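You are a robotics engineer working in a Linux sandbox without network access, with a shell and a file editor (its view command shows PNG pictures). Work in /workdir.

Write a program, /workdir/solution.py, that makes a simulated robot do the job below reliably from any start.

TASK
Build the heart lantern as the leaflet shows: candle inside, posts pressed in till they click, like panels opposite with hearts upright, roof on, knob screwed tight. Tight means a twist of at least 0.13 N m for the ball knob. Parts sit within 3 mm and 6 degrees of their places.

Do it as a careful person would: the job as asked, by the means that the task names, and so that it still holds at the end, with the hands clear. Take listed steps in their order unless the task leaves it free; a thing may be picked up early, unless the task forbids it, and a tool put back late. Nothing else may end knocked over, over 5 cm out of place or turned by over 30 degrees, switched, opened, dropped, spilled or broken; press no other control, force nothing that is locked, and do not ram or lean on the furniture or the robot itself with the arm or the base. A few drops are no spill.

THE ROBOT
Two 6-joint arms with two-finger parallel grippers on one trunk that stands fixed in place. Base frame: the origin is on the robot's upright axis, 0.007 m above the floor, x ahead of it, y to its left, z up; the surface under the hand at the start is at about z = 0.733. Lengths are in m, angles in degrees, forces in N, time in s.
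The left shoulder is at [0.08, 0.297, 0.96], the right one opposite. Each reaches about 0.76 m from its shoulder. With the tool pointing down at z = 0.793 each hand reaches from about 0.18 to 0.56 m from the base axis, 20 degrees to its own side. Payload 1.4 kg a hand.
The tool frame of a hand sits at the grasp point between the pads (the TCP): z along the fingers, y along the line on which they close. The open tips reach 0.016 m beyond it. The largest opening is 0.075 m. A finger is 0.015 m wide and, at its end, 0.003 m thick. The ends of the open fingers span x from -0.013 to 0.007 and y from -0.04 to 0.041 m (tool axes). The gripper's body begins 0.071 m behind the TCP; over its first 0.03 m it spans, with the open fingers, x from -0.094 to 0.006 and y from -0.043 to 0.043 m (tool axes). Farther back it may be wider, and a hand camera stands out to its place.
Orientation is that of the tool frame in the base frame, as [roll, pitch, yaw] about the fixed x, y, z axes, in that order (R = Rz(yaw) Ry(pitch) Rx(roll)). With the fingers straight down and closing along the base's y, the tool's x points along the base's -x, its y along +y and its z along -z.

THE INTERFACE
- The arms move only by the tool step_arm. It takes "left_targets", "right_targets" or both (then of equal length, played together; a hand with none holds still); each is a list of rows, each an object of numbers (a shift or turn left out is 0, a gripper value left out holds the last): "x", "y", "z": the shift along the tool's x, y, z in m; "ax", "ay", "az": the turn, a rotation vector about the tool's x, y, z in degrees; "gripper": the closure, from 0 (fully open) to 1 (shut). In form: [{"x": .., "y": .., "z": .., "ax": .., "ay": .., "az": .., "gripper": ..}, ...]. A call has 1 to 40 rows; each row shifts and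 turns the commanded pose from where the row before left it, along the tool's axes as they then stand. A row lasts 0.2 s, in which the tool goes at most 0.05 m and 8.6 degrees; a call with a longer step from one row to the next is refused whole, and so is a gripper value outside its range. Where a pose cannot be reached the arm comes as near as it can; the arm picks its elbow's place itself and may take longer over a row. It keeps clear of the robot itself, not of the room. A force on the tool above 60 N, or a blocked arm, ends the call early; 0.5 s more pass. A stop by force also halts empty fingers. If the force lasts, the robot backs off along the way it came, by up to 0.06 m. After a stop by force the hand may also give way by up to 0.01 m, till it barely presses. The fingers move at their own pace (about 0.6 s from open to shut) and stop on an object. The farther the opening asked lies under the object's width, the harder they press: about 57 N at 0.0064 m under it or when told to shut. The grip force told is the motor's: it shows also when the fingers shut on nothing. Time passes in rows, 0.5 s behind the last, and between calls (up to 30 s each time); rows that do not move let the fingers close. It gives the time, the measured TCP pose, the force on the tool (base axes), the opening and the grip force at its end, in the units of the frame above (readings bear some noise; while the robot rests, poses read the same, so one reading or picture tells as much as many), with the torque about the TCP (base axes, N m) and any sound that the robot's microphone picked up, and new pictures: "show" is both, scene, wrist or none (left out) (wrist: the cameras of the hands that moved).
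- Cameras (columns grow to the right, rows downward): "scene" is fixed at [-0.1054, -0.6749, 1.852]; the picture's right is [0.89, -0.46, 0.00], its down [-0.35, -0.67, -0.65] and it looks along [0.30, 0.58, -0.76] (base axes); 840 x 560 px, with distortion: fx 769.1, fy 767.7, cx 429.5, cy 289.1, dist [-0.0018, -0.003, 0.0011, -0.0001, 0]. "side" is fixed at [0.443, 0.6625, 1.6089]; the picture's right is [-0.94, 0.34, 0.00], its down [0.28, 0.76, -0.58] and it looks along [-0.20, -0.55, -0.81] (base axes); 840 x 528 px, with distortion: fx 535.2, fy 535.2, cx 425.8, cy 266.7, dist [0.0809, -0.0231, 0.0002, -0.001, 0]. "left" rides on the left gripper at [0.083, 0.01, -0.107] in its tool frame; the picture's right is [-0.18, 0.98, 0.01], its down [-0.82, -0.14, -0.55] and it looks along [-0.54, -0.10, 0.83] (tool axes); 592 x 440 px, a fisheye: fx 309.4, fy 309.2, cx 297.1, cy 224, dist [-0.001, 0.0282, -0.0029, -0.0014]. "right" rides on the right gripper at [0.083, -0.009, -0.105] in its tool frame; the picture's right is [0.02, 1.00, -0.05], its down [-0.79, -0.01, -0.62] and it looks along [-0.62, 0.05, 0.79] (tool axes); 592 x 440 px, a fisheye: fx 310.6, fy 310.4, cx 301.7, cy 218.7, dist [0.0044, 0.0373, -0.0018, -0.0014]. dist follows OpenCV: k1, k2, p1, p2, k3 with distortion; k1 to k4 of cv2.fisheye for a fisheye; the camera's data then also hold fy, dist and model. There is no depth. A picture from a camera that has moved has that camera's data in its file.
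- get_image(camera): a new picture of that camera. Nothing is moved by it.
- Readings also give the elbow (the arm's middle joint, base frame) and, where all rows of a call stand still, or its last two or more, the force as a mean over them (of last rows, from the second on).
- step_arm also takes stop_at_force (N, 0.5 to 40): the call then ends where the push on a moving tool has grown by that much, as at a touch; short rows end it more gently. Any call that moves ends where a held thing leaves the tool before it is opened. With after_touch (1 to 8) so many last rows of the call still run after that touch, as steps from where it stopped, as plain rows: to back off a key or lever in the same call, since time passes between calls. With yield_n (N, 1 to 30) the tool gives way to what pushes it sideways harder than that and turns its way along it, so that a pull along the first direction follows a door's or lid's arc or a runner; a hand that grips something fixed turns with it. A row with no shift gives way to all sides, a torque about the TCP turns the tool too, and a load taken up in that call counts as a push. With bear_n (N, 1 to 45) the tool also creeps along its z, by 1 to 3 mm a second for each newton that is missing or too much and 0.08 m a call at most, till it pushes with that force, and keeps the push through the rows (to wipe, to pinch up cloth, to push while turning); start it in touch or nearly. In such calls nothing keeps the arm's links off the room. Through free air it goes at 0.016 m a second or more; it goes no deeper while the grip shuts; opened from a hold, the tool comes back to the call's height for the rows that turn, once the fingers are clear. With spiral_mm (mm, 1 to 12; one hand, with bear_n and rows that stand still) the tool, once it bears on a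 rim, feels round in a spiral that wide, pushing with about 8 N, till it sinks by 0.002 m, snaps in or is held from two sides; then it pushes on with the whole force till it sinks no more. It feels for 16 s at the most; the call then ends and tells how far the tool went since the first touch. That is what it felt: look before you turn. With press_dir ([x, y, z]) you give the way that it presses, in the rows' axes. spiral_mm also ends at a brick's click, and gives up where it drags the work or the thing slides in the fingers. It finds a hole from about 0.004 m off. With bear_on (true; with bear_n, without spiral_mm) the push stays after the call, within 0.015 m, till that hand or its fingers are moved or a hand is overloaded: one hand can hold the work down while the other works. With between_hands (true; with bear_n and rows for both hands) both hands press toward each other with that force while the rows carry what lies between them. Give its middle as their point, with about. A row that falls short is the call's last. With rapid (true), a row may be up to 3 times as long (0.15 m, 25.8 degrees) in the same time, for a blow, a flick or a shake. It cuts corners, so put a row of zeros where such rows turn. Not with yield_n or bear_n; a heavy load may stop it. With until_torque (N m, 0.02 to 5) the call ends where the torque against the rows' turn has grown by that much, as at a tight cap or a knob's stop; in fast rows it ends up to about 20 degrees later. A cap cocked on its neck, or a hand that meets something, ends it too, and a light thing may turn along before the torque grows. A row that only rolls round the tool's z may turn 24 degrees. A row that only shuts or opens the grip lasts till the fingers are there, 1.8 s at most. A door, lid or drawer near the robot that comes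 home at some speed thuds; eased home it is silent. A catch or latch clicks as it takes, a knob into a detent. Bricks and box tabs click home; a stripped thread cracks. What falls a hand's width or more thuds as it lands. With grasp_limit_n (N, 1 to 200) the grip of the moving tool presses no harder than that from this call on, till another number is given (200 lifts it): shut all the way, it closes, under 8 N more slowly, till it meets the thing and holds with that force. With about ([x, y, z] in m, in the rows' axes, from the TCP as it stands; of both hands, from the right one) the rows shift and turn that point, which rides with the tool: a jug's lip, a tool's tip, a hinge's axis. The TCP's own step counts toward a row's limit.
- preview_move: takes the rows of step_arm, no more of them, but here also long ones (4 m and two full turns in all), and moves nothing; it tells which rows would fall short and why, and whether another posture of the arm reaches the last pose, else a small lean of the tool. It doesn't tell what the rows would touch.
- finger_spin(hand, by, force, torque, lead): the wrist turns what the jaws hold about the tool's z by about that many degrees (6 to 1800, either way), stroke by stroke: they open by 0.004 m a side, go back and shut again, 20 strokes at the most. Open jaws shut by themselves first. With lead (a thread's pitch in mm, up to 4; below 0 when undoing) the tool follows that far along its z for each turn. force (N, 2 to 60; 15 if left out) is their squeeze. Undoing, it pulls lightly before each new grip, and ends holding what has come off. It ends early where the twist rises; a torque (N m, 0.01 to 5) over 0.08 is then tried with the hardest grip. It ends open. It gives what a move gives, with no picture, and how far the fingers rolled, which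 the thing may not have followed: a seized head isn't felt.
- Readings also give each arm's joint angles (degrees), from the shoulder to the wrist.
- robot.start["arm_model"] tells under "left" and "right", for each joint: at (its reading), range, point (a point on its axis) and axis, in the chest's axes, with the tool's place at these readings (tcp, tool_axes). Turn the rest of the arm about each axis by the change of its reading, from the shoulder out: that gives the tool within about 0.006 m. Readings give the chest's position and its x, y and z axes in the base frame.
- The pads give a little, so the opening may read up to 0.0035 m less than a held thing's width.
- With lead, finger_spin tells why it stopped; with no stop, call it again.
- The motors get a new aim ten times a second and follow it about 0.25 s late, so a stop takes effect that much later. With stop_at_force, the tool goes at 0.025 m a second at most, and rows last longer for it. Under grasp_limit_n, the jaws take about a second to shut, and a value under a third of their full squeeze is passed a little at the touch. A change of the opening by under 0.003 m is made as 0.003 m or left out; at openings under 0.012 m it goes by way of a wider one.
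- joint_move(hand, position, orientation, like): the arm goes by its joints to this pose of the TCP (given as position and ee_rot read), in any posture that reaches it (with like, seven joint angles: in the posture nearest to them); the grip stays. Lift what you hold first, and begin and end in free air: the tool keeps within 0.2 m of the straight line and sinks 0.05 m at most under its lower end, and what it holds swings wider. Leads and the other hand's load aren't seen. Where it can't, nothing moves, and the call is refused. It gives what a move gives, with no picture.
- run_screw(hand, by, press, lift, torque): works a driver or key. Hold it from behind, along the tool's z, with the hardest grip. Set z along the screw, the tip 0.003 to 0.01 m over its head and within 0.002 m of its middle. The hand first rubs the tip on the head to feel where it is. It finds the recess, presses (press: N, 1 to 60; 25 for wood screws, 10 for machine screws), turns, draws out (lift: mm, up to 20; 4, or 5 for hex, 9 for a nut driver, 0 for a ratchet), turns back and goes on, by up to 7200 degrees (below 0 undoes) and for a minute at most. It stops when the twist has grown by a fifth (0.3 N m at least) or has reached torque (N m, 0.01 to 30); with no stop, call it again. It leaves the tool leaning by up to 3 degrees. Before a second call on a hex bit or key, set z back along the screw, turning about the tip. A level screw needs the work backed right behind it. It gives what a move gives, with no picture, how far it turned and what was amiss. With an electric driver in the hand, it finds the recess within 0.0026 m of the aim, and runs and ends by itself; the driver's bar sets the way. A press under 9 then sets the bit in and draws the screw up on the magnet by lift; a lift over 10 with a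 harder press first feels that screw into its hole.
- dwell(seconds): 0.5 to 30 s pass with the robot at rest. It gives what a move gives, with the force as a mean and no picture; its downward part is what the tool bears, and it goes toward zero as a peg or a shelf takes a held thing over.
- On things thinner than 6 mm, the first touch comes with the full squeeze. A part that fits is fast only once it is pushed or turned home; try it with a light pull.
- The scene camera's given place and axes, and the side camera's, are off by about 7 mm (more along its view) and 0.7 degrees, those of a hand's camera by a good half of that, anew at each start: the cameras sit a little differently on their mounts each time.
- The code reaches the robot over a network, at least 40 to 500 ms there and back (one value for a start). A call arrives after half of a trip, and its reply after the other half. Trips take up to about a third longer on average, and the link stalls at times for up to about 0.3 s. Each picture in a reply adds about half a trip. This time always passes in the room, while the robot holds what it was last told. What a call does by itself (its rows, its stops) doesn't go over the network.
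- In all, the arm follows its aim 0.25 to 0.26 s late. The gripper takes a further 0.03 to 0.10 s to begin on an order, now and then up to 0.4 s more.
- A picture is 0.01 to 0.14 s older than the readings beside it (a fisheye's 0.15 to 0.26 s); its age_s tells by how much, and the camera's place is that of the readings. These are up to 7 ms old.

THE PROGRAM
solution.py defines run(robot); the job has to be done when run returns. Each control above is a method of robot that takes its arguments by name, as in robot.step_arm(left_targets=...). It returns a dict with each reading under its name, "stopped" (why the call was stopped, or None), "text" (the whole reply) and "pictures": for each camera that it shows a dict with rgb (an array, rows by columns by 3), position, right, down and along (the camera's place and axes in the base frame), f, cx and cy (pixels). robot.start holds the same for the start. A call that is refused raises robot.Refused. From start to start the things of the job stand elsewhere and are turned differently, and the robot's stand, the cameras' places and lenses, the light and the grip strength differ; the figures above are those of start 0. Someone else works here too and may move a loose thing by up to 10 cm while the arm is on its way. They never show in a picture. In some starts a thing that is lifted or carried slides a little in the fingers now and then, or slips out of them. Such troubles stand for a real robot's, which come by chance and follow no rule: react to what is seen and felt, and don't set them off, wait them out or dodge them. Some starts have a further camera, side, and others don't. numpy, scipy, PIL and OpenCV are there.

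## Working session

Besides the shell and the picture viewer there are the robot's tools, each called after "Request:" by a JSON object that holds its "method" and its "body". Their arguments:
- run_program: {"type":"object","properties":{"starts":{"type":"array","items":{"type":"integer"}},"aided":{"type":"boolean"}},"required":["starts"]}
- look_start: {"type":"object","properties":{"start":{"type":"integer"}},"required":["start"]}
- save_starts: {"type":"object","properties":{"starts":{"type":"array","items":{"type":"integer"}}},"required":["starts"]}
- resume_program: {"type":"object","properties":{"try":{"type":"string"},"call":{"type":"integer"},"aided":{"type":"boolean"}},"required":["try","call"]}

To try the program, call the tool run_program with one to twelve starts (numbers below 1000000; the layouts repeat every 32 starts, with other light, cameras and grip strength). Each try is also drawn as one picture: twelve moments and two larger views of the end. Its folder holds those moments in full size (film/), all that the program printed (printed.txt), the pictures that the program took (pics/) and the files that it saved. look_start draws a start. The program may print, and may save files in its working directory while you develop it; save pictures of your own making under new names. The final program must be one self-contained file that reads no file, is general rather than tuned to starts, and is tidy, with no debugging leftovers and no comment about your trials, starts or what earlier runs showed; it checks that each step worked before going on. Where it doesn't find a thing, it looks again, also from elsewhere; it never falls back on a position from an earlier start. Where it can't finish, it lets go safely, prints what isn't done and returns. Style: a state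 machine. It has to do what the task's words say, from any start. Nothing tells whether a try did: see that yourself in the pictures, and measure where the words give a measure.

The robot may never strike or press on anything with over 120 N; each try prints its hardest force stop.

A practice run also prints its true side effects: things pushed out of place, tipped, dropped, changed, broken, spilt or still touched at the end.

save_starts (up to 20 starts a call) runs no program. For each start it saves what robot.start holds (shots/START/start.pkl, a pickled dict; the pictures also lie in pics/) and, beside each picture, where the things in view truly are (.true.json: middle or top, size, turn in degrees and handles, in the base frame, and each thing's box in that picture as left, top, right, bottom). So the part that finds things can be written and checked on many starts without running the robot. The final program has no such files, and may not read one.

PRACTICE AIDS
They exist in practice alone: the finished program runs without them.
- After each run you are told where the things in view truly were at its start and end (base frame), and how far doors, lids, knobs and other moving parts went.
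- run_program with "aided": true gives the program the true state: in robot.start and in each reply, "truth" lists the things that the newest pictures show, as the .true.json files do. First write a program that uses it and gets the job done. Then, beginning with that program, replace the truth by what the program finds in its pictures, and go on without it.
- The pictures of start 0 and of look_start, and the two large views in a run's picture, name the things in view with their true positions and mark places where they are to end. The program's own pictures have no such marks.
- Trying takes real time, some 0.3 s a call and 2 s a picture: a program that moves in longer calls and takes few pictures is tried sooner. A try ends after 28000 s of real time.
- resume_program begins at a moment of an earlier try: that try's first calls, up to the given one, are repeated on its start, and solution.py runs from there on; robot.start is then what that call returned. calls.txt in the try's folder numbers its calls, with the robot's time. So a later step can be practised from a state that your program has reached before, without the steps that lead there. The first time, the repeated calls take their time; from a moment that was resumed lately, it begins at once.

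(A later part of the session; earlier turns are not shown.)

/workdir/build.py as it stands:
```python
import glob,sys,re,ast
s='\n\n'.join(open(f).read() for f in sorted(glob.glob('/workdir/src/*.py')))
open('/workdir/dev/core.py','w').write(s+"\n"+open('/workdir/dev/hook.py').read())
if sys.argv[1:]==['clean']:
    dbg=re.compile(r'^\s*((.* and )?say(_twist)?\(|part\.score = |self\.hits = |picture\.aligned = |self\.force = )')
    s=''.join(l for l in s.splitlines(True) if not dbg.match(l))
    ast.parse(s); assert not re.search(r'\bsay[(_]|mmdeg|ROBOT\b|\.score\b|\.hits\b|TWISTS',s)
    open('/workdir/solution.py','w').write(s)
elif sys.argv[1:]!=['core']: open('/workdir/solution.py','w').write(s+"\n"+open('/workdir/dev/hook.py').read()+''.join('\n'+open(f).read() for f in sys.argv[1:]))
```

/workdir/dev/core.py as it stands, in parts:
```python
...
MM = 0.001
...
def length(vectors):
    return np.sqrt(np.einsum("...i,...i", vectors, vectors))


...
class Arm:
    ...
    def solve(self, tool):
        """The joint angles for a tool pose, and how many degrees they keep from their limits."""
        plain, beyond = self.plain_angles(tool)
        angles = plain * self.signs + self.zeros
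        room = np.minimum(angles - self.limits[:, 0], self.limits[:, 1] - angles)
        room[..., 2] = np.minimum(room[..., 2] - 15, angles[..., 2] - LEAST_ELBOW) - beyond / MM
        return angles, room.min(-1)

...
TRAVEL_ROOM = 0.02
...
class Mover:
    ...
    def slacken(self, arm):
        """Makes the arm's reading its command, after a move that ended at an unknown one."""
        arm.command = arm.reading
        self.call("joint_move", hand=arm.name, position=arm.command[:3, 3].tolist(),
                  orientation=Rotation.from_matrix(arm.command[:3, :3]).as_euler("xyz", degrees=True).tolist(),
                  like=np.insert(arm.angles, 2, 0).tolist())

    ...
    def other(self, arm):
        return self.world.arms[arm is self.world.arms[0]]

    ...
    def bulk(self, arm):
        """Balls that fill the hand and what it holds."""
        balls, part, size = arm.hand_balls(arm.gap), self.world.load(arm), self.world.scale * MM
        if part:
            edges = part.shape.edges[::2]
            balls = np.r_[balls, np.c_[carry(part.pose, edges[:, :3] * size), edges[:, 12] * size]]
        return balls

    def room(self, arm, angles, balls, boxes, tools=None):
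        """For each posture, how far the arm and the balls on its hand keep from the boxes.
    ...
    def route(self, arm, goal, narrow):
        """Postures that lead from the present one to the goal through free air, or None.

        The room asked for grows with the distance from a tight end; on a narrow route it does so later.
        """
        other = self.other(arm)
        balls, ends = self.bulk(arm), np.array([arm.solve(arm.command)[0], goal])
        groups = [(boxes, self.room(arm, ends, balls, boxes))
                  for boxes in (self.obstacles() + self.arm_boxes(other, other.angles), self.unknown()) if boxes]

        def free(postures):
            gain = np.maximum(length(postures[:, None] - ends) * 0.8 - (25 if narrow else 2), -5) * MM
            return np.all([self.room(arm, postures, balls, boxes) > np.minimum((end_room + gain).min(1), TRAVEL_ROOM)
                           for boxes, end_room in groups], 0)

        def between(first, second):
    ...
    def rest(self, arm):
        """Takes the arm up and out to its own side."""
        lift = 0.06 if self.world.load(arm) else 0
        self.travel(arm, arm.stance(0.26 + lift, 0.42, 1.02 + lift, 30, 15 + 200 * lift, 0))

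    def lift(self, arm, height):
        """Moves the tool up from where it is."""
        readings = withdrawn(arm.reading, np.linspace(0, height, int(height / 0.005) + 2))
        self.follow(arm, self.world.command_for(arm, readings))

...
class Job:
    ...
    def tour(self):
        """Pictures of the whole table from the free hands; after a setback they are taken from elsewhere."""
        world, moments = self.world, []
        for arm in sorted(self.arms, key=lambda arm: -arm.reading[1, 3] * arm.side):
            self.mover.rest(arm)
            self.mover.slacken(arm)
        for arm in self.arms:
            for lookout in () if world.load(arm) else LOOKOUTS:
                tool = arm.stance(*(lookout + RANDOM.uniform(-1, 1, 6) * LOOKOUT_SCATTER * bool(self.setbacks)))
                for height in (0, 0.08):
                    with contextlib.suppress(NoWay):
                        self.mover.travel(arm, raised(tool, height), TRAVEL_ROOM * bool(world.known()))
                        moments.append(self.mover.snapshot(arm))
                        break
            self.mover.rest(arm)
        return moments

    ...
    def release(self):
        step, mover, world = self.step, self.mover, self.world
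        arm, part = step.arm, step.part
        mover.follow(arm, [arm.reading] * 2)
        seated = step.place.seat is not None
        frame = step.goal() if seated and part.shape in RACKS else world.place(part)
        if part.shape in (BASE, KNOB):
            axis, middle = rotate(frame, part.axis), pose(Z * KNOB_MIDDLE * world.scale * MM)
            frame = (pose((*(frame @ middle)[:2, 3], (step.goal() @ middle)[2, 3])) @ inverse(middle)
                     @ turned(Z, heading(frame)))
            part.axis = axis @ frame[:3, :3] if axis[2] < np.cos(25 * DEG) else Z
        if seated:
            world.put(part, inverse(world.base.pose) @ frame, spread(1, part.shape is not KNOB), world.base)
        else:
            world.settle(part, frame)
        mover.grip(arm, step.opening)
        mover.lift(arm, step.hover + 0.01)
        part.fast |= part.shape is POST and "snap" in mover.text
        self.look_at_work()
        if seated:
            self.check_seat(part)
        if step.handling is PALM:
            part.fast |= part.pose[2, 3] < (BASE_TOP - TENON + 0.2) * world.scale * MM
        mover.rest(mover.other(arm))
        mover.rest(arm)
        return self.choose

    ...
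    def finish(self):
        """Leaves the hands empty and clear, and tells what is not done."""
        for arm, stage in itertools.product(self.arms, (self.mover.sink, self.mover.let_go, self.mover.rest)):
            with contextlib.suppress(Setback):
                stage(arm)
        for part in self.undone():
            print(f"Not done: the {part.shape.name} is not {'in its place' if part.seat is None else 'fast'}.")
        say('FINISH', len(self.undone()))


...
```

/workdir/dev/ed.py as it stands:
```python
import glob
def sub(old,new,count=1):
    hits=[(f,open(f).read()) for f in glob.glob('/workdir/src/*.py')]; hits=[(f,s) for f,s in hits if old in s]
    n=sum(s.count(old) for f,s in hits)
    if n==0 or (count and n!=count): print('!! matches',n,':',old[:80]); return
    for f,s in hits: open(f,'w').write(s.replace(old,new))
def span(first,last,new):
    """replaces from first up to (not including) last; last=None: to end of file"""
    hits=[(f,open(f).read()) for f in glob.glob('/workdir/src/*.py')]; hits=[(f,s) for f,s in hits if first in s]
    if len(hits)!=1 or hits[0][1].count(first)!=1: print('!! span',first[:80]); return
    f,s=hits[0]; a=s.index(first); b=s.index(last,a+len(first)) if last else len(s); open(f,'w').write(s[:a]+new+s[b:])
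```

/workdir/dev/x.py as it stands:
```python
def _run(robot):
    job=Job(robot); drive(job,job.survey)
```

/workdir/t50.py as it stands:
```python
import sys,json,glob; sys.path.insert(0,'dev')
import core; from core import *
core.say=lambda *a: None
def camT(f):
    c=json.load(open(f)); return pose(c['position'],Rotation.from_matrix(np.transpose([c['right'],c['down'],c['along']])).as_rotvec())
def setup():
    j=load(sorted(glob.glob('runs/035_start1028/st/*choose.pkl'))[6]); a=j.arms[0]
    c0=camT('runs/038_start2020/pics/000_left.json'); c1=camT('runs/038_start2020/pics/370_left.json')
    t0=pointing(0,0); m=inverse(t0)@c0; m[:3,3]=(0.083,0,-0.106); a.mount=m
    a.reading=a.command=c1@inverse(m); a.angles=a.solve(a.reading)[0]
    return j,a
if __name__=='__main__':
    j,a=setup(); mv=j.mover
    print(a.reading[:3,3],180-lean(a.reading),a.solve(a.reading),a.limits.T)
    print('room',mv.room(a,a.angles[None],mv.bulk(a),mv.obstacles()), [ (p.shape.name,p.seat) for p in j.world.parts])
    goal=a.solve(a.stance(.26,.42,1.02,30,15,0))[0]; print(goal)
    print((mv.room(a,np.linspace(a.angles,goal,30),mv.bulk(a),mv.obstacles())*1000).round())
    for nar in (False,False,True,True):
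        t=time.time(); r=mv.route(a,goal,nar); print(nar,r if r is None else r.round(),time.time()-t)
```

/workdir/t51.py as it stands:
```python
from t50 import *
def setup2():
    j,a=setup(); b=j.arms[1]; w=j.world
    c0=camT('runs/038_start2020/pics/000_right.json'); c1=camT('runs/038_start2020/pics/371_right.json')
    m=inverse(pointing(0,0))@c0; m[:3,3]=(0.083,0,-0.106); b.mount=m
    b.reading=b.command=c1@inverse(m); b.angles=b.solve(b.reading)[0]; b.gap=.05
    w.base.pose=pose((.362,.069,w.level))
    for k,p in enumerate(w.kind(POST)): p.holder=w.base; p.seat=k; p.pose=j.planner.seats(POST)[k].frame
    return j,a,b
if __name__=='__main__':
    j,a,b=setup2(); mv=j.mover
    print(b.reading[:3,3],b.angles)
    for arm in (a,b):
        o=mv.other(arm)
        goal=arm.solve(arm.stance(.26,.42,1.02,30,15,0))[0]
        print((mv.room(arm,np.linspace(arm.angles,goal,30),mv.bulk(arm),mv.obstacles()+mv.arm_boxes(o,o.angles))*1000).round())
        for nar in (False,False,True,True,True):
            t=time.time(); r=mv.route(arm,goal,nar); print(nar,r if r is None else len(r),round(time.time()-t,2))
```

```bash
cd /workdir && export OMP_NUM_THREADS=1 OPENBLAS_NUM_THREADS=1; cat > /tmp/e.py <<'EOF'
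from ed import *
sub('''    def lift(self, arm, height):''','''    def rest_both(self, first):
        """Takes both arms to rest; where the first one is penned in, the other goes ahead."""
        try:
            self.rest(first)
        except NoWay:
            first = self.other(first)
            self.rest(first)
        self.rest(self.other(first))

    def lift(self, arm, height):''')
sub('''        mover.rest(mover.other(arm))
        mover.rest(arm)
''','''        mover.rest_both(mover.other(arm))
''',2)
sub('''        for arm in sorted(self.arms, key=lambda arm: -arm.reading[1, 3] * arm.side):
            self.mover.rest(arm)
            self.mover.slacken(arm)
        for arm in self.arms:
''','''        self.mover.rest_both(max(self.arms, key=lambda arm: arm.reading[1, 3] * arm.side))
        for arm in self.arms:
            self.mover.slacken(arm)
''')
sub('''        for arm, stage in itertools.product(self.arms, (self.mover.sink, self.mover.let_go, self.mover.rest)):''',
'''        for stage, arm in itertools.product((self.mover.sink, self.mover.let_go, self.mover.rest_both), self.arms):''')
sub('''        The room asked for grows with the distance from a tight end; on a narrow route it does so later.''',
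'''        The room asked for grows with the distance from a tight end; on a narrow route it does so later and less.''')
sub('''            gain = np.maximum(length(postures[:, None] - ends) * 0.8 - (25 if narrow else 2), -5) * MM
            return np.all([self.room(arm, postures, balls, boxes) > np.minimum((end_room + gain).min(1), TRAVEL_ROOM)
''','''            gain = np.maximum(length(postures[:, None] - ends) * 0.8 - delay, -5) * MM
            return np.all([self.room(arm, postures, balls, boxes) > np.minimum((end_room + gain).min(1), enough)
''')
sub('''        other = self.other(arm)
        balls, ends = self.bulk(arm), np.array([arm.solve(arm.command)[0], goal])
''','''        other, (delay, enough) = self.other(arm), (25, 0.6 * TRAVEL_ROOM) if narrow else (2, TRAVEL_ROOM)
        balls, ends = self.bulk(arm), np.array([arm.solve(arm.command)[0], goal])
''')
EOF
PYTHONPATH=dev python3 /tmp/e.py; python3 build.py clean && python3 dev/lint.py; python3 t51.py | head -8; python3 build.py dev/x.py
```

```text
once: ['run']
unused globals: []
attrs never read: set()
long: []
[0.32 0.11 0.94] [ 55.9   46.46  47.2   71.4   76.35 -29.39]
[ 30.  30.  25.  16.   7.  -1. -10. -20. -30. -40. -49. -53. -48. -47. -40. -36. -37. -30. -18.  -3.   8.   8.   9.  11.  14.  19.  24.  30.  30.  30.]
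False None 1.47
False 3 0.93
True None 1.4
True None 1.41
True None 1.49
[30. 30. 30. 30. 30. 30. 30. 30. 30. 30. 30. 30. 30. 30. 30. 30. 30. 30. 30. 30. 30. 30. 30. 30. 30. 30. 30. 30. 30. 30.]
```

Request:
{"method": "run_program", "body": {"starts": [2020,2028,2029,2030,2031,2032,2033,2034,2035,2036,2037,2038]}}

```text
start 2020: the program ran to its end; ended at 1774 s after 1014 calls; force stops 0; side effects: none; picture: runs/039_start2020/film.png
truly, at the start (base frame, m): lantern base middle [0.418, 0.052, 0.773], turned 162.0 degrees; flameless candle middle [0.413, 0.287, 0.798], turned -11.0 degrees; lantern panel middle [0.499, 0.237, 0.823], turned 156.0 degrees; lantern panel middle [0.542, 0.336, 0.823], turned -24.0 degrees; lantern panel middle [0.477, 0.188, 0.823], turned 156.0 degrees; lantern panel middle [0.521, 0.286, 0.823], turned -24.0 degrees; lantern roof middle [0.344, -0.26, 0.793], turned -12.0 degrees; lantern post middle [0.465, -0.331, 0.831], turned -104.0 degrees; lantern post middle [0.485, -0.275, 0.831], turned -110.0 degrees; lantern post middle [0.505, -0.22, 0.831], turned -14.0 degrees; lantern post middle [0.525, -0.165, 0.831], turned 64.0 degrees; ball knob middle [0.305, -0.078, 0.771], turned 69.0 degrees; lantern project board middle [0.44, 0.037, 0.754], turned -98.0 degrees; panel rack middle [0.51, 0.262, 0.771], turned 66.0 degrees; post rack middle [0.495, -0.248, 0.768], turned 70.0 degrees; pink t-shirt middle [0.333, -0.854, 0.777], its own corners (two of the hem, then the upper outer ends) [[0.274, -0.826, 0.751], [0.288, -0.917, 0.751], [0.314, -0.948, 0.75], [0.303, -0.766, 0.75]], the middle of its top edge [0.428, -0.891, 0.751], 20% lying open
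truly, at the end (base frame, m): lantern base middle [0.362, 0.068, 0.773], turned -91.0 degrees; flameless candle middle [0.361, 0.068, 0.821], turned 110.0 degrees; lantern panel middle [0.313, 0.069, 0.838], turned 89.0 degrees; lantern panel middle [0.362, 0.117, 0.838], turned -1.0 degrees; lantern panel middle [0.361, 0.019, 0.838], turned 180.0 degrees; lantern panel middle [0.41, 0.068, 0.838], turned -91.0 degrees; lantern roof middle [0.362, 0.068, 0.924], turned -2.0 degrees; lantern post middle [0.411, 0.116, 0.834], turned -91.0 degrees; lantern post middle [0.313, 0.117, 0.834], turned -1.0 degrees; lantern post middle [0.312, 0.02, 0.834], turned -1.0 degrees; lantern post middle [0.41, 0.018, 0.834], turned 90.0 degrees; ball knob middle [0.362, 0.068, 0.963], turned 161.0 degrees; post rack middle [0.495, -0.248, 0.768], turned 70.0 degrees; panel rack middle [0.51, 0.262, 0.771], turned 66.0 degrees

start 2028: the program ran to its end; ended at 1744 s after 964 calls; force stops 0; side effects: none; picture: runs/039_start2028/film.png
truly, at the start (base frame, m): lantern base middle [0.426, 0.112, 0.767], turned 176.0 degrees; flameless candle middle [0.29, 0.17, 0.794], turned -101.0 degrees; lantern panel middle [0.424, 0.385, 0.821], turned -133.0 degrees; lantern panel middle [0.494, 0.315, 0.821], turned 46.0 degrees; lantern panel middle [0.519, 0.29, 0.821], turned -134.0 degrees; lantern panel middle [0.431, 0.358, 0.821], turned 45.0 degrees; lantern roof middle [0.423, -0.195, 0.789], turned 85.0 degrees; lantern post middle [0.587, -0.264, 0.83], turned -91.0 degrees; lantern post middle [0.584, -0.201, 0.83], turned 176.0 degrees; lantern post middle [0.581, -0.137, 0.83], turned -81.0 degrees; lantern post middle [0.578, -0.074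, 0.83], turned -171.0 degrees; ball knob middle [0.4, -0.076, 0.765], turned -12.0 degrees; lantern project board middle [0.451, 0.068, 0.746], turned -87.0 degrees; panel rack middle [0.473, 0.335, 0.765], turned 136.0 degrees
truly, at the end (base frame, m): lantern base middle [0.366, 0.049, 0.767], turned 180.0 degrees; flameless candle middle [0.367, 0.049, 0.819], turned -111.0 degrees; lantern panel middle [0.365, 0.102, 0.838], turned 180.0 degrees; lantern panel middle [0.313, 0.05, 0.838], turned -90.0 degrees; lantern panel middle [0.419, 0.05, 0.838], turned 89.0 degrees; lantern panel middle [0.366, -0.003, 0.838], turned 0.0 degrees; lantern roof middle [0.366, 0.049, 0.93], turned 179.0 degrees; lantern post middle [0.313, -0.003, 0.833], turned -91.0 degrees; lantern post middle [0.314, 0.102, 0.833], turned -90.0 degrees; lantern post middle [0.419, -0.004, 0.833], turned -91.0 degrees; lantern post middle [0.419, 0.102, 0.833], turned 179.0 degrees; ball knob middle [0.366, 0.049, 0.972], turned -63.0 degrees; panel rack middle [0.473, 0.335, 0.765], turned 136.0 degrees

start 2029: the program ran to its end; ended at 1811 s after 1032 calls; force stops 0; side effects: none; picture: runs/039_start2029/film.png
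truly, at the start (base frame, m): lantern base middle [0.314, 0.035, 0.756], turned 116.0 degrees; flameless candle middle [0.55, 0.204, 0.781], turned -131.0 degrees; lantern panel middle [0.453, 0.424, 0.807], turned 156.0 degrees; lantern panel middle [0.408, 0.325, 0.807], turned -24.0 degrees; lantern panel middle [0.419, 0.356, 0.807], turned -17.0 degrees; lantern panel middle [0.386, 0.275, 0.807], turned -24.0 degrees; lantern roof middle [0.404, -0.17, 0.776], turned -44.0 degrees; lantern post middle [0.573, -0.212, 0.815], turned -72.0 degrees; lantern post middle [0.555, -0.155, 0.815], turned -72.0 degrees; lantern post middle [0.537, -0.098, 0.815], turned -66.0 degrees; lantern post middle [0.519, -0.042, 0.815], turned -76.0 degrees; ball knob middle [0.301, 0.242, 0.754], turned 63.0 degrees; lantern project board middle [0.42, 0.124, 0.736], turned -86.0 degrees; post rack middle [0.546, -0.127, 0.751], turned 108.0 degrees; panel rack middle [0.419, 0.349, 0.755], turned 66.0 degrees
truly, at the end (base frame, m): lantern base middle [0.317, 0.041, 0.756], turned 111.0 degrees; flameless candle middle [0.318, 0.041, 0.805], turned -112.0 degrees; lantern panel middle [0.334, -0.005, 0.823], turned -159.0 degrees; lantern panel middle [0.27, 0.024, 0.823], turned -69.0 degrees; lantern panel middle [0.363, 0.059, 0.823], turned -69.0 degrees; lantern panel middle [0.299, 0.088, 0.823], turned 21.0 degrees; lantern roof middle [0.317, 0.041, 0.909], turned -70.0 degrees; lantern post middle [0.288, -0.023, 0.818], turned -69.0 degrees; lantern post middle [0.381, 0.013, 0.818], turned -69.0 degrees; lantern post middle [0.253, 0.07, 0.818], turned 21.0 degrees; lantern post middle [0.345, 0.105, 0.818], turned -69.0 degrees; ball knob middle [0.317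, 0.041, 0.949], turned 19.0 degrees; panel rack middle [0.419, 0.349, 0.755], turned 66.0 degrees; lantern project board middle [0.42, 0.124, 0.736], turned -86.0 degrees

start 2030: the program ran to its end; ended at 1508 s after 877 calls; force stops 0; side effects: none; picture: runs/039_start2030/film.png
truly, at the start (base frame, m): lantern base middle [0.432, -0.072, 0.756], turned -168.0 degrees; flameless candle middle [0.357, 0.172, 0.781], turned 111.0 degrees; lantern panel middle [0.531, 0.201, 0.806], turned 58.0 degrees; lantern panel middle [0.471, 0.244, 0.806], turned 56.0 degrees; lantern panel middle [0.405, 0.275, 0.806], turned 57.0 degrees; lantern panel middle [0.425, 0.266, 0.806], turned 58.0 degrees; lantern roof middle [0.335, -0.307, 0.776], turned 167.0 degrees; lantern post middle [0.53, -0.318, 0.815], turned -98.0 degrees; lantern post middle [0.538, -0.259, 0.815], turned 166.0 degrees; lantern post middle [0.547, -0.2, 0.815], turned -98.0 degrees; lantern post middle [0.555, -0.141, 0.815], turned 166.0 degrees; ball knob middle [0.522, -0.389, 0.754], turned -6.0 degrees; post rack middle [0.543, -0.23, 0.751], turned 82.0 degrees; panel rack middle [0.462, 0.245, 0.754], turned 148.0 degrees; lantern project board middle [0.437, -0.008, 0.736], turned -90.0 degrees
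truly, at the end (base frame, m): lantern base middle [0.431, -0.073, 0.756], turned -169.0 degrees; flameless candle middle [0.432, -0.072, 0.805], turned -11.0 degrees; lantern panel middle [0.421, -0.024, 0.822], turned 10.0 degrees; lantern panel middle [0.48, -0.064, 0.822], turned -79.0 degrees; lantern panel middle [0.382, -0.082, 0.822], turned -79.0 degrees; lantern panel middle [0.44, -0.122, 0.822], turned 11.0 degrees; lantern roof middle [0.432, -0.073, 0.909], turned 100.0 degrees; lantern post middle [0.392, -0.131, 0.818], turned -169.0 degrees; lantern post middle [0.49, -0.112, 0.818], turned 102.0 degrees; lantern post middle [0.373, -0.033, 0.818], turned 11.0 degrees; lantern post middle [0.471, -0.015, 0.818], turned -169.0 degrees; ball knob middle [0.432, -0.073, 0.949], turned -38.0 degrees; panel rack middle [0.462, 0.245, 0.754], turned 148.0 degrees; post rack middle [0.541, -0.23, 0.751], turned 82.0 degrees

start 2031: the program ran to its end; ended at 1586 s after 929 calls; force stops 0; side effects: none; picture: runs/039_start2031/film.png
truly, at the start (base frame, m): lantern base middle [0.305, 0.092, 0.774], turned -107.0 degrees; flameless candle middle [0.238, 0.276, 0.799], turned 165.0 degrees; lantern panel middle [0.367, 0.218, 0.825], turned 10.0 degrees; lantern panel middle [0.358, 0.272, 0.825], turned 10.0 degrees; lantern panel middle [0.339, 0.381, 0.825], turned 10.0 degrees; lantern panel middle [0.348, 0.327, 0.825], turned 10.0 degrees; lantern roof middle [0.366, -0.232, 0.794], turned -62.0 degrees; lantern post middle [0.581, -0.234, 0.833], turned -173.0 degrees; lantern post middle [0.57, -0.175, 0.833], turned 107.0 degrees; lantern post middle [0.559, -0.116, 0.833], turned -79.0 degrees; lantern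 post middle [0.548, -0.057, 0.833], turned 7.0 degrees; ball knob middle [0.449, 0.068, 0.772], turned -90.0 degrees; panel rack middle [0.353, 0.3, 0.772], turned 100.0 degrees; lantern project board middle [0.39, 0.052, 0.754], turned -76.0 degrees; post rack middle [0.564, -0.146, 0.769], turned 101.0 degrees
truly, at the end (base frame, m): lantern base middle [0.308, 0.095, 0.774], turned -108.0 degrees; flameless candle middle [0.307, 0.096, 0.823], turned -44.0 degrees; lantern panel middle [0.322, 0.143, 0.841], turned -17.0 degrees; lantern panel middle [0.356, 0.081, 0.841], turned -107.0 degrees; lantern panel middle [0.26, 0.111, 0.841], turned -107.0 degrees; lantern panel middle [0.293, 0.048, 0.841], turned -18.0 degrees; lantern roof middle [0.309, 0.096, 0.928], turned -18.0 degrees; lantern post middle [0.245, 0.063, 0.836], turned 162.0 degrees; lantern post middle [0.34, 0.032, 0.836], turned 72.0 degrees; lantern post middle [0.37, 0.128, 0.836], turned -18.0 degrees; lantern post middle [0.275, 0.158, 0.836], turned 72.0 degrees; ball knob middle [0.309, 0.096, 0.968], turned 176.0 degrees; panel rack middle [0.353, 0.3, 0.772], turned 100.0 degrees

start 2032: the program ran to its end; ended at 2291 s after 1091 calls; force stops 0; side effects: none; picture: runs/039_start2032/film.png
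truly, at the start (base frame, m): lantern base middle [0.445, 0.034, 0.773], turned -156.0 degrees; flameless candle middle [0.301, -0.034, 0.798], turned 109.0 degrees; lantern panel middle [0.361, 0.24, 0.823], turned -86.0 degrees; lantern panel middle [0.446, 0.242, 0.823], turned 97.0 degrees; lantern panel middle [0.521, 0.25, 0.823], turned -86.0 degrees; lantern panel middle [0.414, 0.243, 0.823], turned 94.0 degrees; lantern roof middle [0.422, -0.311, 0.793], turned -46.0 degrees; lantern post middle [0.616, -0.332, 0.831], turned -75.0 degrees; lantern post middle [0.608, -0.274, 0.831], turned 7.0 degrees; lantern post middle [0.599, -0.216, 0.831], turned -178.0 degrees; lantern post middle [0.59, -0.158, 0.831], turned 8.0 degrees; ball knob middle [0.558, 0.036, 0.771], turned -99.0 degrees; lantern project board middle [0.439, -0.002, 0.754], turned -80.0 degrees; panel rack middle [0.441, 0.245, 0.772], turned -176.0 degrees
truly, at the end (base frame, m): lantern base middle [0.446, 0.036, 0.773], turned -157.0 degrees; flameless candle middle [0.446, 0.036, 0.821], turned 131.0 degrees; lantern panel middle [0.36, 0.239, 0.823], turned -86.0 degrees; lantern panel middle [0.446, 0.242, 0.823], turned 97.0 degrees; lantern panel middle [0.521, 0.25, 0.823], turned -86.0 degrees; lantern panel middle [0.414, 0.243, 0.823], turned 94.0 degrees; lantern roof middle [0.422, -0.311, 0.793], turned -46.0 degrees; lantern post middle [0.616, -0.332, 0.831], turned -76.0 degrees; lantern post middle [0.51, 0.01, 0.834], turned 22.0 degrees; lantern post middle [0.598, -0.216, 0.831], turned -177.0 degrees; lantern post middle [0.59, -0.159, 0.831], turned 8.0 degrees; ball knob middle [0.279, 0.135, 0.771], turned 167.0 degrees; panel rack middle [0.441,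 0.245, 0.772], turned -176.0 degrees
Setback the right arm was stopped: stopped in row 3 (right hand): the arm was blocked; the commanded pose is now the measured one
Setback the right arm was stopped: stopped in row 3 (right hand): the arm was blocked; the commanded pose is now the measured one
Setback the right arm was stopped: stopped in row 3 (right hand): the arm was blocked; the commanded pose is now the measured one
Setback the right arm was stopped: stopped in row 3 (right hand): the arm was blocked; the commanded pose is now the measured one
Setback the right arm was stopped: stopped in row 3 (right hand): the arm was blocked; the commanded pose is now the measured one
Setback the right arm was stopped: stopped in row 3 (right hand): the arm was blocked; the commanded pose is now the measured one
Setback the right arm was stopped: stopped in row 3 (right hand): the arm was blocked; the commanded pose is now the measured one
Setback the right arm was stopped: stopped in row 3 (right hand): the arm was blocked; the commanded pose is now the measured one
Setback the right arm was stopped: stopped in row 3 (right hand): the arm was blocked; the commanded pose is now the measured one
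Setback the right arm was stopped: stopped in row 3 (right hand): the arm was blocked; the commanded pose is now the measured one
Setback the right arm was stopped: stopped in row 3 (right hand): the arm was blocked; the commanded pose is now the measured one
Not done: the post is not in its place.
Not done: the post is not in its place.
Not done: the post is not fast.
Not done: the post is not in its place.
Not done: the pink panel is not in its place.
Not done: the grey panel is not in its place.
Not done: the pink panel is not in its place.
Not done: the grey panel is not in its place.
Not done: the roof is not in its place.
Not done: the knob is not in its place.

start 2033: the program ran to its end; ended at 1601 s after 1000 calls; force stops 0; side effects: none; picture: runs/039_start2033/film.png
truly, at the start (base frame, m): lantern base middle [0.509, -0.046, 0.755], turned -51.0 degrees; flameless candle middle [0.314, 0.16, 0.779], turned 111.0 degrees; lantern panel middle [0.541, 0.224, 0.804], turned 113.0 degrees; lantern panel middle [0.471, 0.201, 0.804], turned 119.0 degrees; lantern panel middle [0.394, 0.161, 0.804], turned 113.0 degrees; lantern panel middle [0.443, 0.182, 0.804], turned 113.0 degrees; lantern roof middle [0.412, -0.387, 0.775], turned -158.0 degrees; lantern post middle [0.558, -0.354, 0.812], turned 10.0 degrees; lantern post middle [0.554, -0.296, 0.812], turned 0.0 degrees; lantern post middle [0.551, -0.238, 0.812], turned 90.0 degrees; lantern post middle [0.547, -0.181, 0.812], turned -86.0 degrees; ball knob middle [0.376, -0.111, 0.753], turned 4.0 degrees; lantern project board middle [0.447, -0.039, 0.735], turned -88.0 degrees; post rack middle [0.553, -0.267, 0.75], turned 94.0 degrees; panel rack middle [0.468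, 0.192, 0.753], turned -157.0 degrees
truly, at the end (base frame, m): lantern base middle [0.423, -0.001, 0.755], turned -90.0 degrees; flameless candle middle [0.422, -0.001, 0.803], turned -128.0 degrees; lantern panel middle [0.472, -0.001, 0.82], turned 90.0 degrees; lantern panel middle [0.422, 0.048, 0.82], turned 180.0 degrees; lantern panel middle [0.422, -0.049, 0.82], turned -180.0 degrees; lantern panel middle [0.374, 0.0, 0.82], turned 90.0 degrees; lantern roof middle [0.424, -0.001, 0.904], turned 180.0 degrees; lantern post middle [0.471, -0.05, 0.815], turned -1.0 degrees; lantern post middle [0.374, -0.049, 0.815], turned 0.0 degrees; lantern post middle [0.472, 0.047, 0.815], turned 88.0 degrees; lantern post middle [0.375, 0.048, 0.815], turned 0.0 degrees; ball knob middle [0.424, -0.001, 0.943], turned 123.0 degrees; panel rack middle [0.467, 0.192, 0.753], turned -157.0 degrees; post rack middle [0.552, -0.268, 0.75], turned 94.0 degrees

start 2034: the program ran to its end; ended at 1740 s after 958 calls; force stops 0; side effects: none; picture: runs/039_start2034/film.png
truly, at the start (base frame, m): lantern base middle [0.3, -0.198, 0.757], turned 96.0 degrees; flameless candle middle [0.535, 0.034, 0.781], turned 132.0 degrees; lantern panel middle [0.414, 0.145, 0.805], turned -166.0 degrees; lantern panel middle [0.427, 0.095, 0.805], turned -166.0 degrees; lantern panel middle [0.452, -0.005, 0.805], turned -166.0 degrees; lantern panel middle [0.428, 0.069, 0.805], turned -162.0 degrees; lantern roof middle [0.283, -0.374, 0.777], turned 169.0 degrees; lantern post middle [0.439, -0.471, 0.813], turned -100.0 degrees; lantern post middle [0.449, -0.416, 0.813], turned 77.0 degrees; lantern post middle [0.459, -0.36, 0.813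], turned -100.0 degrees; lantern post middle [0.469, -0.305, 0.813], turned 176.0 degrees; ball knob middle [0.526, -0.183, 0.756], turned -53.0 degrees; post rack middle [0.454, -0.388, 0.753], turned 80.0 degrees; lantern project board middle [0.379, -0.15, 0.739], turned -99.0 degrees; panel rack middle [0.433, 0.07, 0.756], turned -76.0 degrees
truly, at the end (base frame, m): lantern base middle [0.298, -0.194, 0.757], turned 94.0 degrees; flameless candle middle [0.298, -0.194, 0.804], turned 104.0 degrees; lantern panel middle [0.252, -0.197, 0.82], turned 94.0 degrees; lantern panel middle [0.295, -0.148, 0.82], turned -176.0 degrees; lantern panel middle [0.302, -0.241, 0.82], turned -176.0 degrees; lantern panel middle [0.345, -0.191, 0.82], turned -86.0 degrees; lantern roof middle [0.298, -0.194, 0.902], turned 93.0 degrees; lantern post middle [0.249, -0.151, 0.816], turned 94.0 degrees; lantern post middle [0.348, -0.238, 0.816], turned 94.0 degrees; lantern post middle [0.255, -0.244, 0.816], turned 94.0 degrees; lantern post middle [0.342, -0.145, 0.816], turned -176.0 degrees; ball knob middle [0.298, -0.194, 0.939], turned 128.0 degrees; post rack middle [0.453, -0.388, 0.753], turned 80.0 degrees; lantern project board middle [0.379, -0.15, 0.739], turned -99.0 degrees

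start 2035: the program ran to its end; ended at 1836 s after 1069 calls; force stops 0; side effects: none; picture: runs/039_start2035/film.png
truly, at the start (base frame, m): lantern base middle [0.399, 0.131, 0.766], turned 117.0 degrees; flameless candle middle [0.367, 0.502, 0.794], turned -169.0 degrees; lantern panel middle [0.343, 0.376, 0.821], turned -74.0 degrees; lantern panel middle [0.399, 0.392, 0.821], turned -74.0 degrees; lantern panel middle [0.513, 0.424, 0.821], turned -74.0 degrees; lantern panel middle [0.456, 0.408, 0.821], turned -74.0 degrees; lantern roof middle [0.381, -0.125, 0.788], turned 92.0 degrees; lantern post middle [0.575, -0.18, 0.83], turned 89.0 degrees; lantern post middle [0.574, -0.116, 0.83], turned -89.0 degrees; lantern post middle [0.572, -0.052, 0.83], turned -95.0 degrees; lantern post middle [0.571, 0.013, 0.83], turned -91.0 degrees; ball knob middle [0.276, 0.076, 0.765], turned -26.0 degrees; lantern project board middle [0.435, 0.14, 0.745], turned -83.0 degrees; panel rack middle [0.428, 0.4, 0.765], turned 16.0 degrees; pink t-shirt middle [0.553, -0.689, 0.769], its own corners (two of the hem, then the upper outer ends) [[0.489, -0.678, 0.742], [0.526, -0.762, 0.742], [0.559, -0.785, 0.742], [0.501, -0.612, 0.742]], the middle of its top edge [0.654, -0.7, 0.743], 20% lying open; post rack middle [0.573, -0.084, 0.761], turned 91.0 degrees
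truly, at the end (base frame, m): lantern base middle [0.399, 0.129, 0.766], turned 117.0 degrees; flameless candle middle [0.399, 0.129, 0.819], turned 159.0 degrees; lantern panel middle [0.374, 0.177, 0.838], turned -153.0 degrees; lantern panel middle [0.446, 0.154, 0.838], turned 117.0 degrees; lantern panel middle [0.351, 0.106, 0.838], turned -63.0 degrees; lantern panel middle [0.423, 0.082, 0.838], turned -153.0 degrees; lantern roof middle [0.399, 0.129, 0.932], turned -154.0 degrees; lantern post middle [0.327, 0.153, 0.833], turned 117.0 degrees; lantern post middle [0.376, 0.057, 0.833], turned -63.0 degrees; lantern post middle [0.471, 0.106, 0.833], turned -64.0 degrees; lantern post middle [0.422, 0.201, 0.833], turned -63.0 degrees; ball knob middle [0.399, 0.129, 0.975], turned -168.0 degrees; panel rack middle [0.428, 0.4, 0.765], turned 16.0 degrees; lantern project board middle [0.435, 0.14, 0.745], turned -83.0 degrees

start 2036: the program ran to its end; ended at 2380 s after 1379 calls; force stops 0; side effects: none; picture: runs/039_start2036/film.png
truly, at the start (base frame, m): lantern base middle [0.327, 0.129, 0.768], turned 167.0 degrees; flameless candle middle [0.211, 0.221, 0.795], turned -162.0 degrees; lantern panel middle [0.294, 0.34, 0.821], turned -95.0 degrees; lantern panel middle [0.334, 0.336, 0.821], turned -95.0 degrees; lantern panel middle [0.432, 0.332, 0.821], turned -95.0 degrees; lantern panel middle [0.391, 0.331, 0.821], turned -95.0 degrees; lantern roof middle [0.346, -0.216, 0.79], turned -175.0 degrees; lantern post middle [0.539, -0.214, 0.83], turned -172.0 degrees; lantern post middle [0.533, -0.152, 0.83], turned -85.0 degrees; lantern post middle [0.527, -0.09, 0.83], turned -91.0 degrees; lantern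 post middle [0.522, -0.028, 0.83], turned -91.0 degrees; ball knob middle [0.269, -0.049, 0.767], turned 10.0 degrees; panel rack middle [0.362, 0.333, 0.767], turned -5.0 degrees; lantern project board middle [0.377, 0.106, 0.748], turned -76.0 degrees; lantern leaflet middle [0.685, 0.193, 0.872], turned -83.0 degrees
truly, at the end (base frame, m): lantern base middle [0.329, 0.131, 0.768], turned 167.0 degrees; flameless candle middle [0.329, 0.132, 0.82], turned -91.0 degrees; lantern panel middle [0.317, 0.081, 0.838], turned 167.0 degrees; lantern panel middle [0.278, 0.142, 0.838], turned 77.0 degrees; lantern panel middle [0.379, 0.12, 0.838], turned 77.0 degrees; lantern panel middle [0.34, 0.182, 0.838], turned 167.0 degrees; lantern roof middle [0.329, 0.131, 0.928], turned 166.0 degrees; lantern post middle [0.266, 0.092, 0.833], turned 167.0 degrees; lantern post middle [0.367, 0.069, 0.833], turned -103.0 degrees; lantern post middle [0.391, 0.17, 0.833], turned -103.0 degrees; lantern post middle [0.29, 0.193, 0.833], turned -13.0 degrees; ball knob middle [0.329, 0.131, 0.97], turned -57.0 degrees; panel rack middle [0.36, 0.334, 0.767], turned -5.0 degrees; lantern project board middle [0.378, 0.106, 0.748], turned -76.0 degrees

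start 2037: the program ran to its end; ended at 1922 s after 1005 calls; force stops 0; side effects: none; picture: runs/039_start2037/film.png
truly, at the start (base frame, m): lantern base middle [0.477, 0.107, 0.755], turned 102.0 degrees; flameless candle middle [0.465, 0.463, 0.78], turned 66.0 degrees; lantern panel middle [0.446, 0.288, 0.806], turned -97.0 degrees; lantern panel middle [0.411, 0.282, 0.806], turned -95.0 degrees; lantern panel middle [0.281, 0.307, 0.806], turned -96.0 degrees; lantern panel middle [0.336, 0.301, 0.806], turned -97.0 degrees; lantern roof middle [0.328, -0.194, 0.775], turned 98.0 degrees; lantern post middle [0.549, -0.258, 0.814], turned -94.0 degrees; lantern post middle [0.546, -0.197, 0.814], turned -172.0 degrees; lantern post middle [0.544, -0.137, 0.814], turned 98.0 degrees; lantern post middle [0.542, -0.077, 0.814], turned -88.0 degrees; ball knob middle [0.442, -0.192, 0.753], turned 77.0 degrees; panel rack middle [0.364, 0.297, 0.753], turned -7.0 degrees; lantern project board middle [0.387, 0.07, 0.735], turned -79.0 degrees; lantern leaflet middle [0.716, 0.163, 0.854], turned -72.0 degrees; post rack middle [0.545, -0.167, 0.75], turned 92.0 degrees
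truly, at the end (base frame, m): lantern base middle [0.477, 0.105, 0.755], turned 101.0 degrees; flameless candle middle [0.477, 0.104, 0.804], turned 85.0 degrees; lantern panel middle [0.428, 0.095, 0.822], turned 101.0 degrees; lantern panel middle [0.466, 0.154, 0.822], turned -169.0 degrees; lantern panel middle [0.486, 0.055, 0.822], turned -169.0 degrees; lantern panel middle [0.526, 0.115, 0.822], turned 102.0 degrees; lantern roof middle [0.477, 0.104, 0.91], turned -170.0 degrees; lantern post middle [0.418, 0.144, 0.817], turned -78.0 degrees; lantern post middle [0.437, 0.045, 0.817], turned -169.0 degrees; lantern post middle [0.536, 0.065, 0.817], turned 101.0 degrees; lantern post middle [0.516, 0.164, 0.817], turned -79.0 degrees; ball knob middle [0.477, 0.104, 0.95], turned 92.0 degrees; panel rack middle [0.364, 0.297, 0.753], turned -7.0 degrees

start 2038: the program ran to its end; ended at 1407 s after 853 calls; force stops 0; side effects: none; picture: runs/039_start2038/film.png
truly, at the start (base frame, m): lantern base middle [0.278, 0.1, 0.772], turned -175.0 degrees; flameless candle middle [0.411, 0.385, 0.797], turned -22.0 degrees; lantern panel middle [0.431, 0.188, 0.822], turned 18.0 degrees; lantern panel middle [0.398, 0.296, 0.822], turned -170.0 degrees; lantern panel middle [0.406, 0.263, 0.822], turned 16.0 degrees; lantern panel middle [0.421, 0.211, 0.822], turned -164.0 degrees; lantern roof middle [0.316, -0.284, 0.792], turned -84.0 degrees; lantern post middle [0.471, -0.163, 0.83], turned -94.0 degrees; lantern post middle [0.46, -0.221, 0.83], turned 86.0 degrees; lantern post middle [0.449, -0.278, 0.83], turned 79.0 degrees; lantern post middle [0.438, -0.336, 0.83], turned 84.0 degrees; ball knob middle [0.339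, -0.105, 0.771], turned 46.0 degrees; post rack middle [0.455, -0.25, 0.767], turned -101.0 degrees; lantern project board middle [0.372, 0.0, 0.753], turned -93.0 degrees; panel rack middle [0.414, 0.237, 0.771], turned -74.0 degrees
truly, at the end (base frame, m): lantern base middle [0.28, 0.103, 0.772], turned -175.0 degrees; flameless candle middle [0.28, 0.102, 0.821], turned -32.0 degrees; lantern panel middle [0.329, 0.106, 0.838], turned -86.0 degrees; lantern panel middle [0.277, 0.152, 0.838], turned -175.0 degrees; lantern panel middle [0.284, 0.054, 0.838], turned 4.0 degrees; lantern panel middle [0.231, 0.099, 0.838], turned 95.0 degrees; lantern roof middle [0.28, 0.103, 0.924], turned 3.0 degrees; lantern post middle [0.235, 0.05, 0.833], turned -85.0 degrees; lantern post middle [0.325, 0.155, 0.833], turned 94.0 degrees; lantern post middle [0.333, 0.058, 0.833], turned 5.0 degrees; lantern post middle [0.228, 0.147, 0.833], turned 4.0 degrees; ball knob middle [0.28, 0.103, 0.963], turned -70.0 degrees; panel rack middle [0.414, 0.238, 0.771], turned -74.0 degrees; post rack middle [0.454, -0.249, 0.767], turned -101.0 degrees
```

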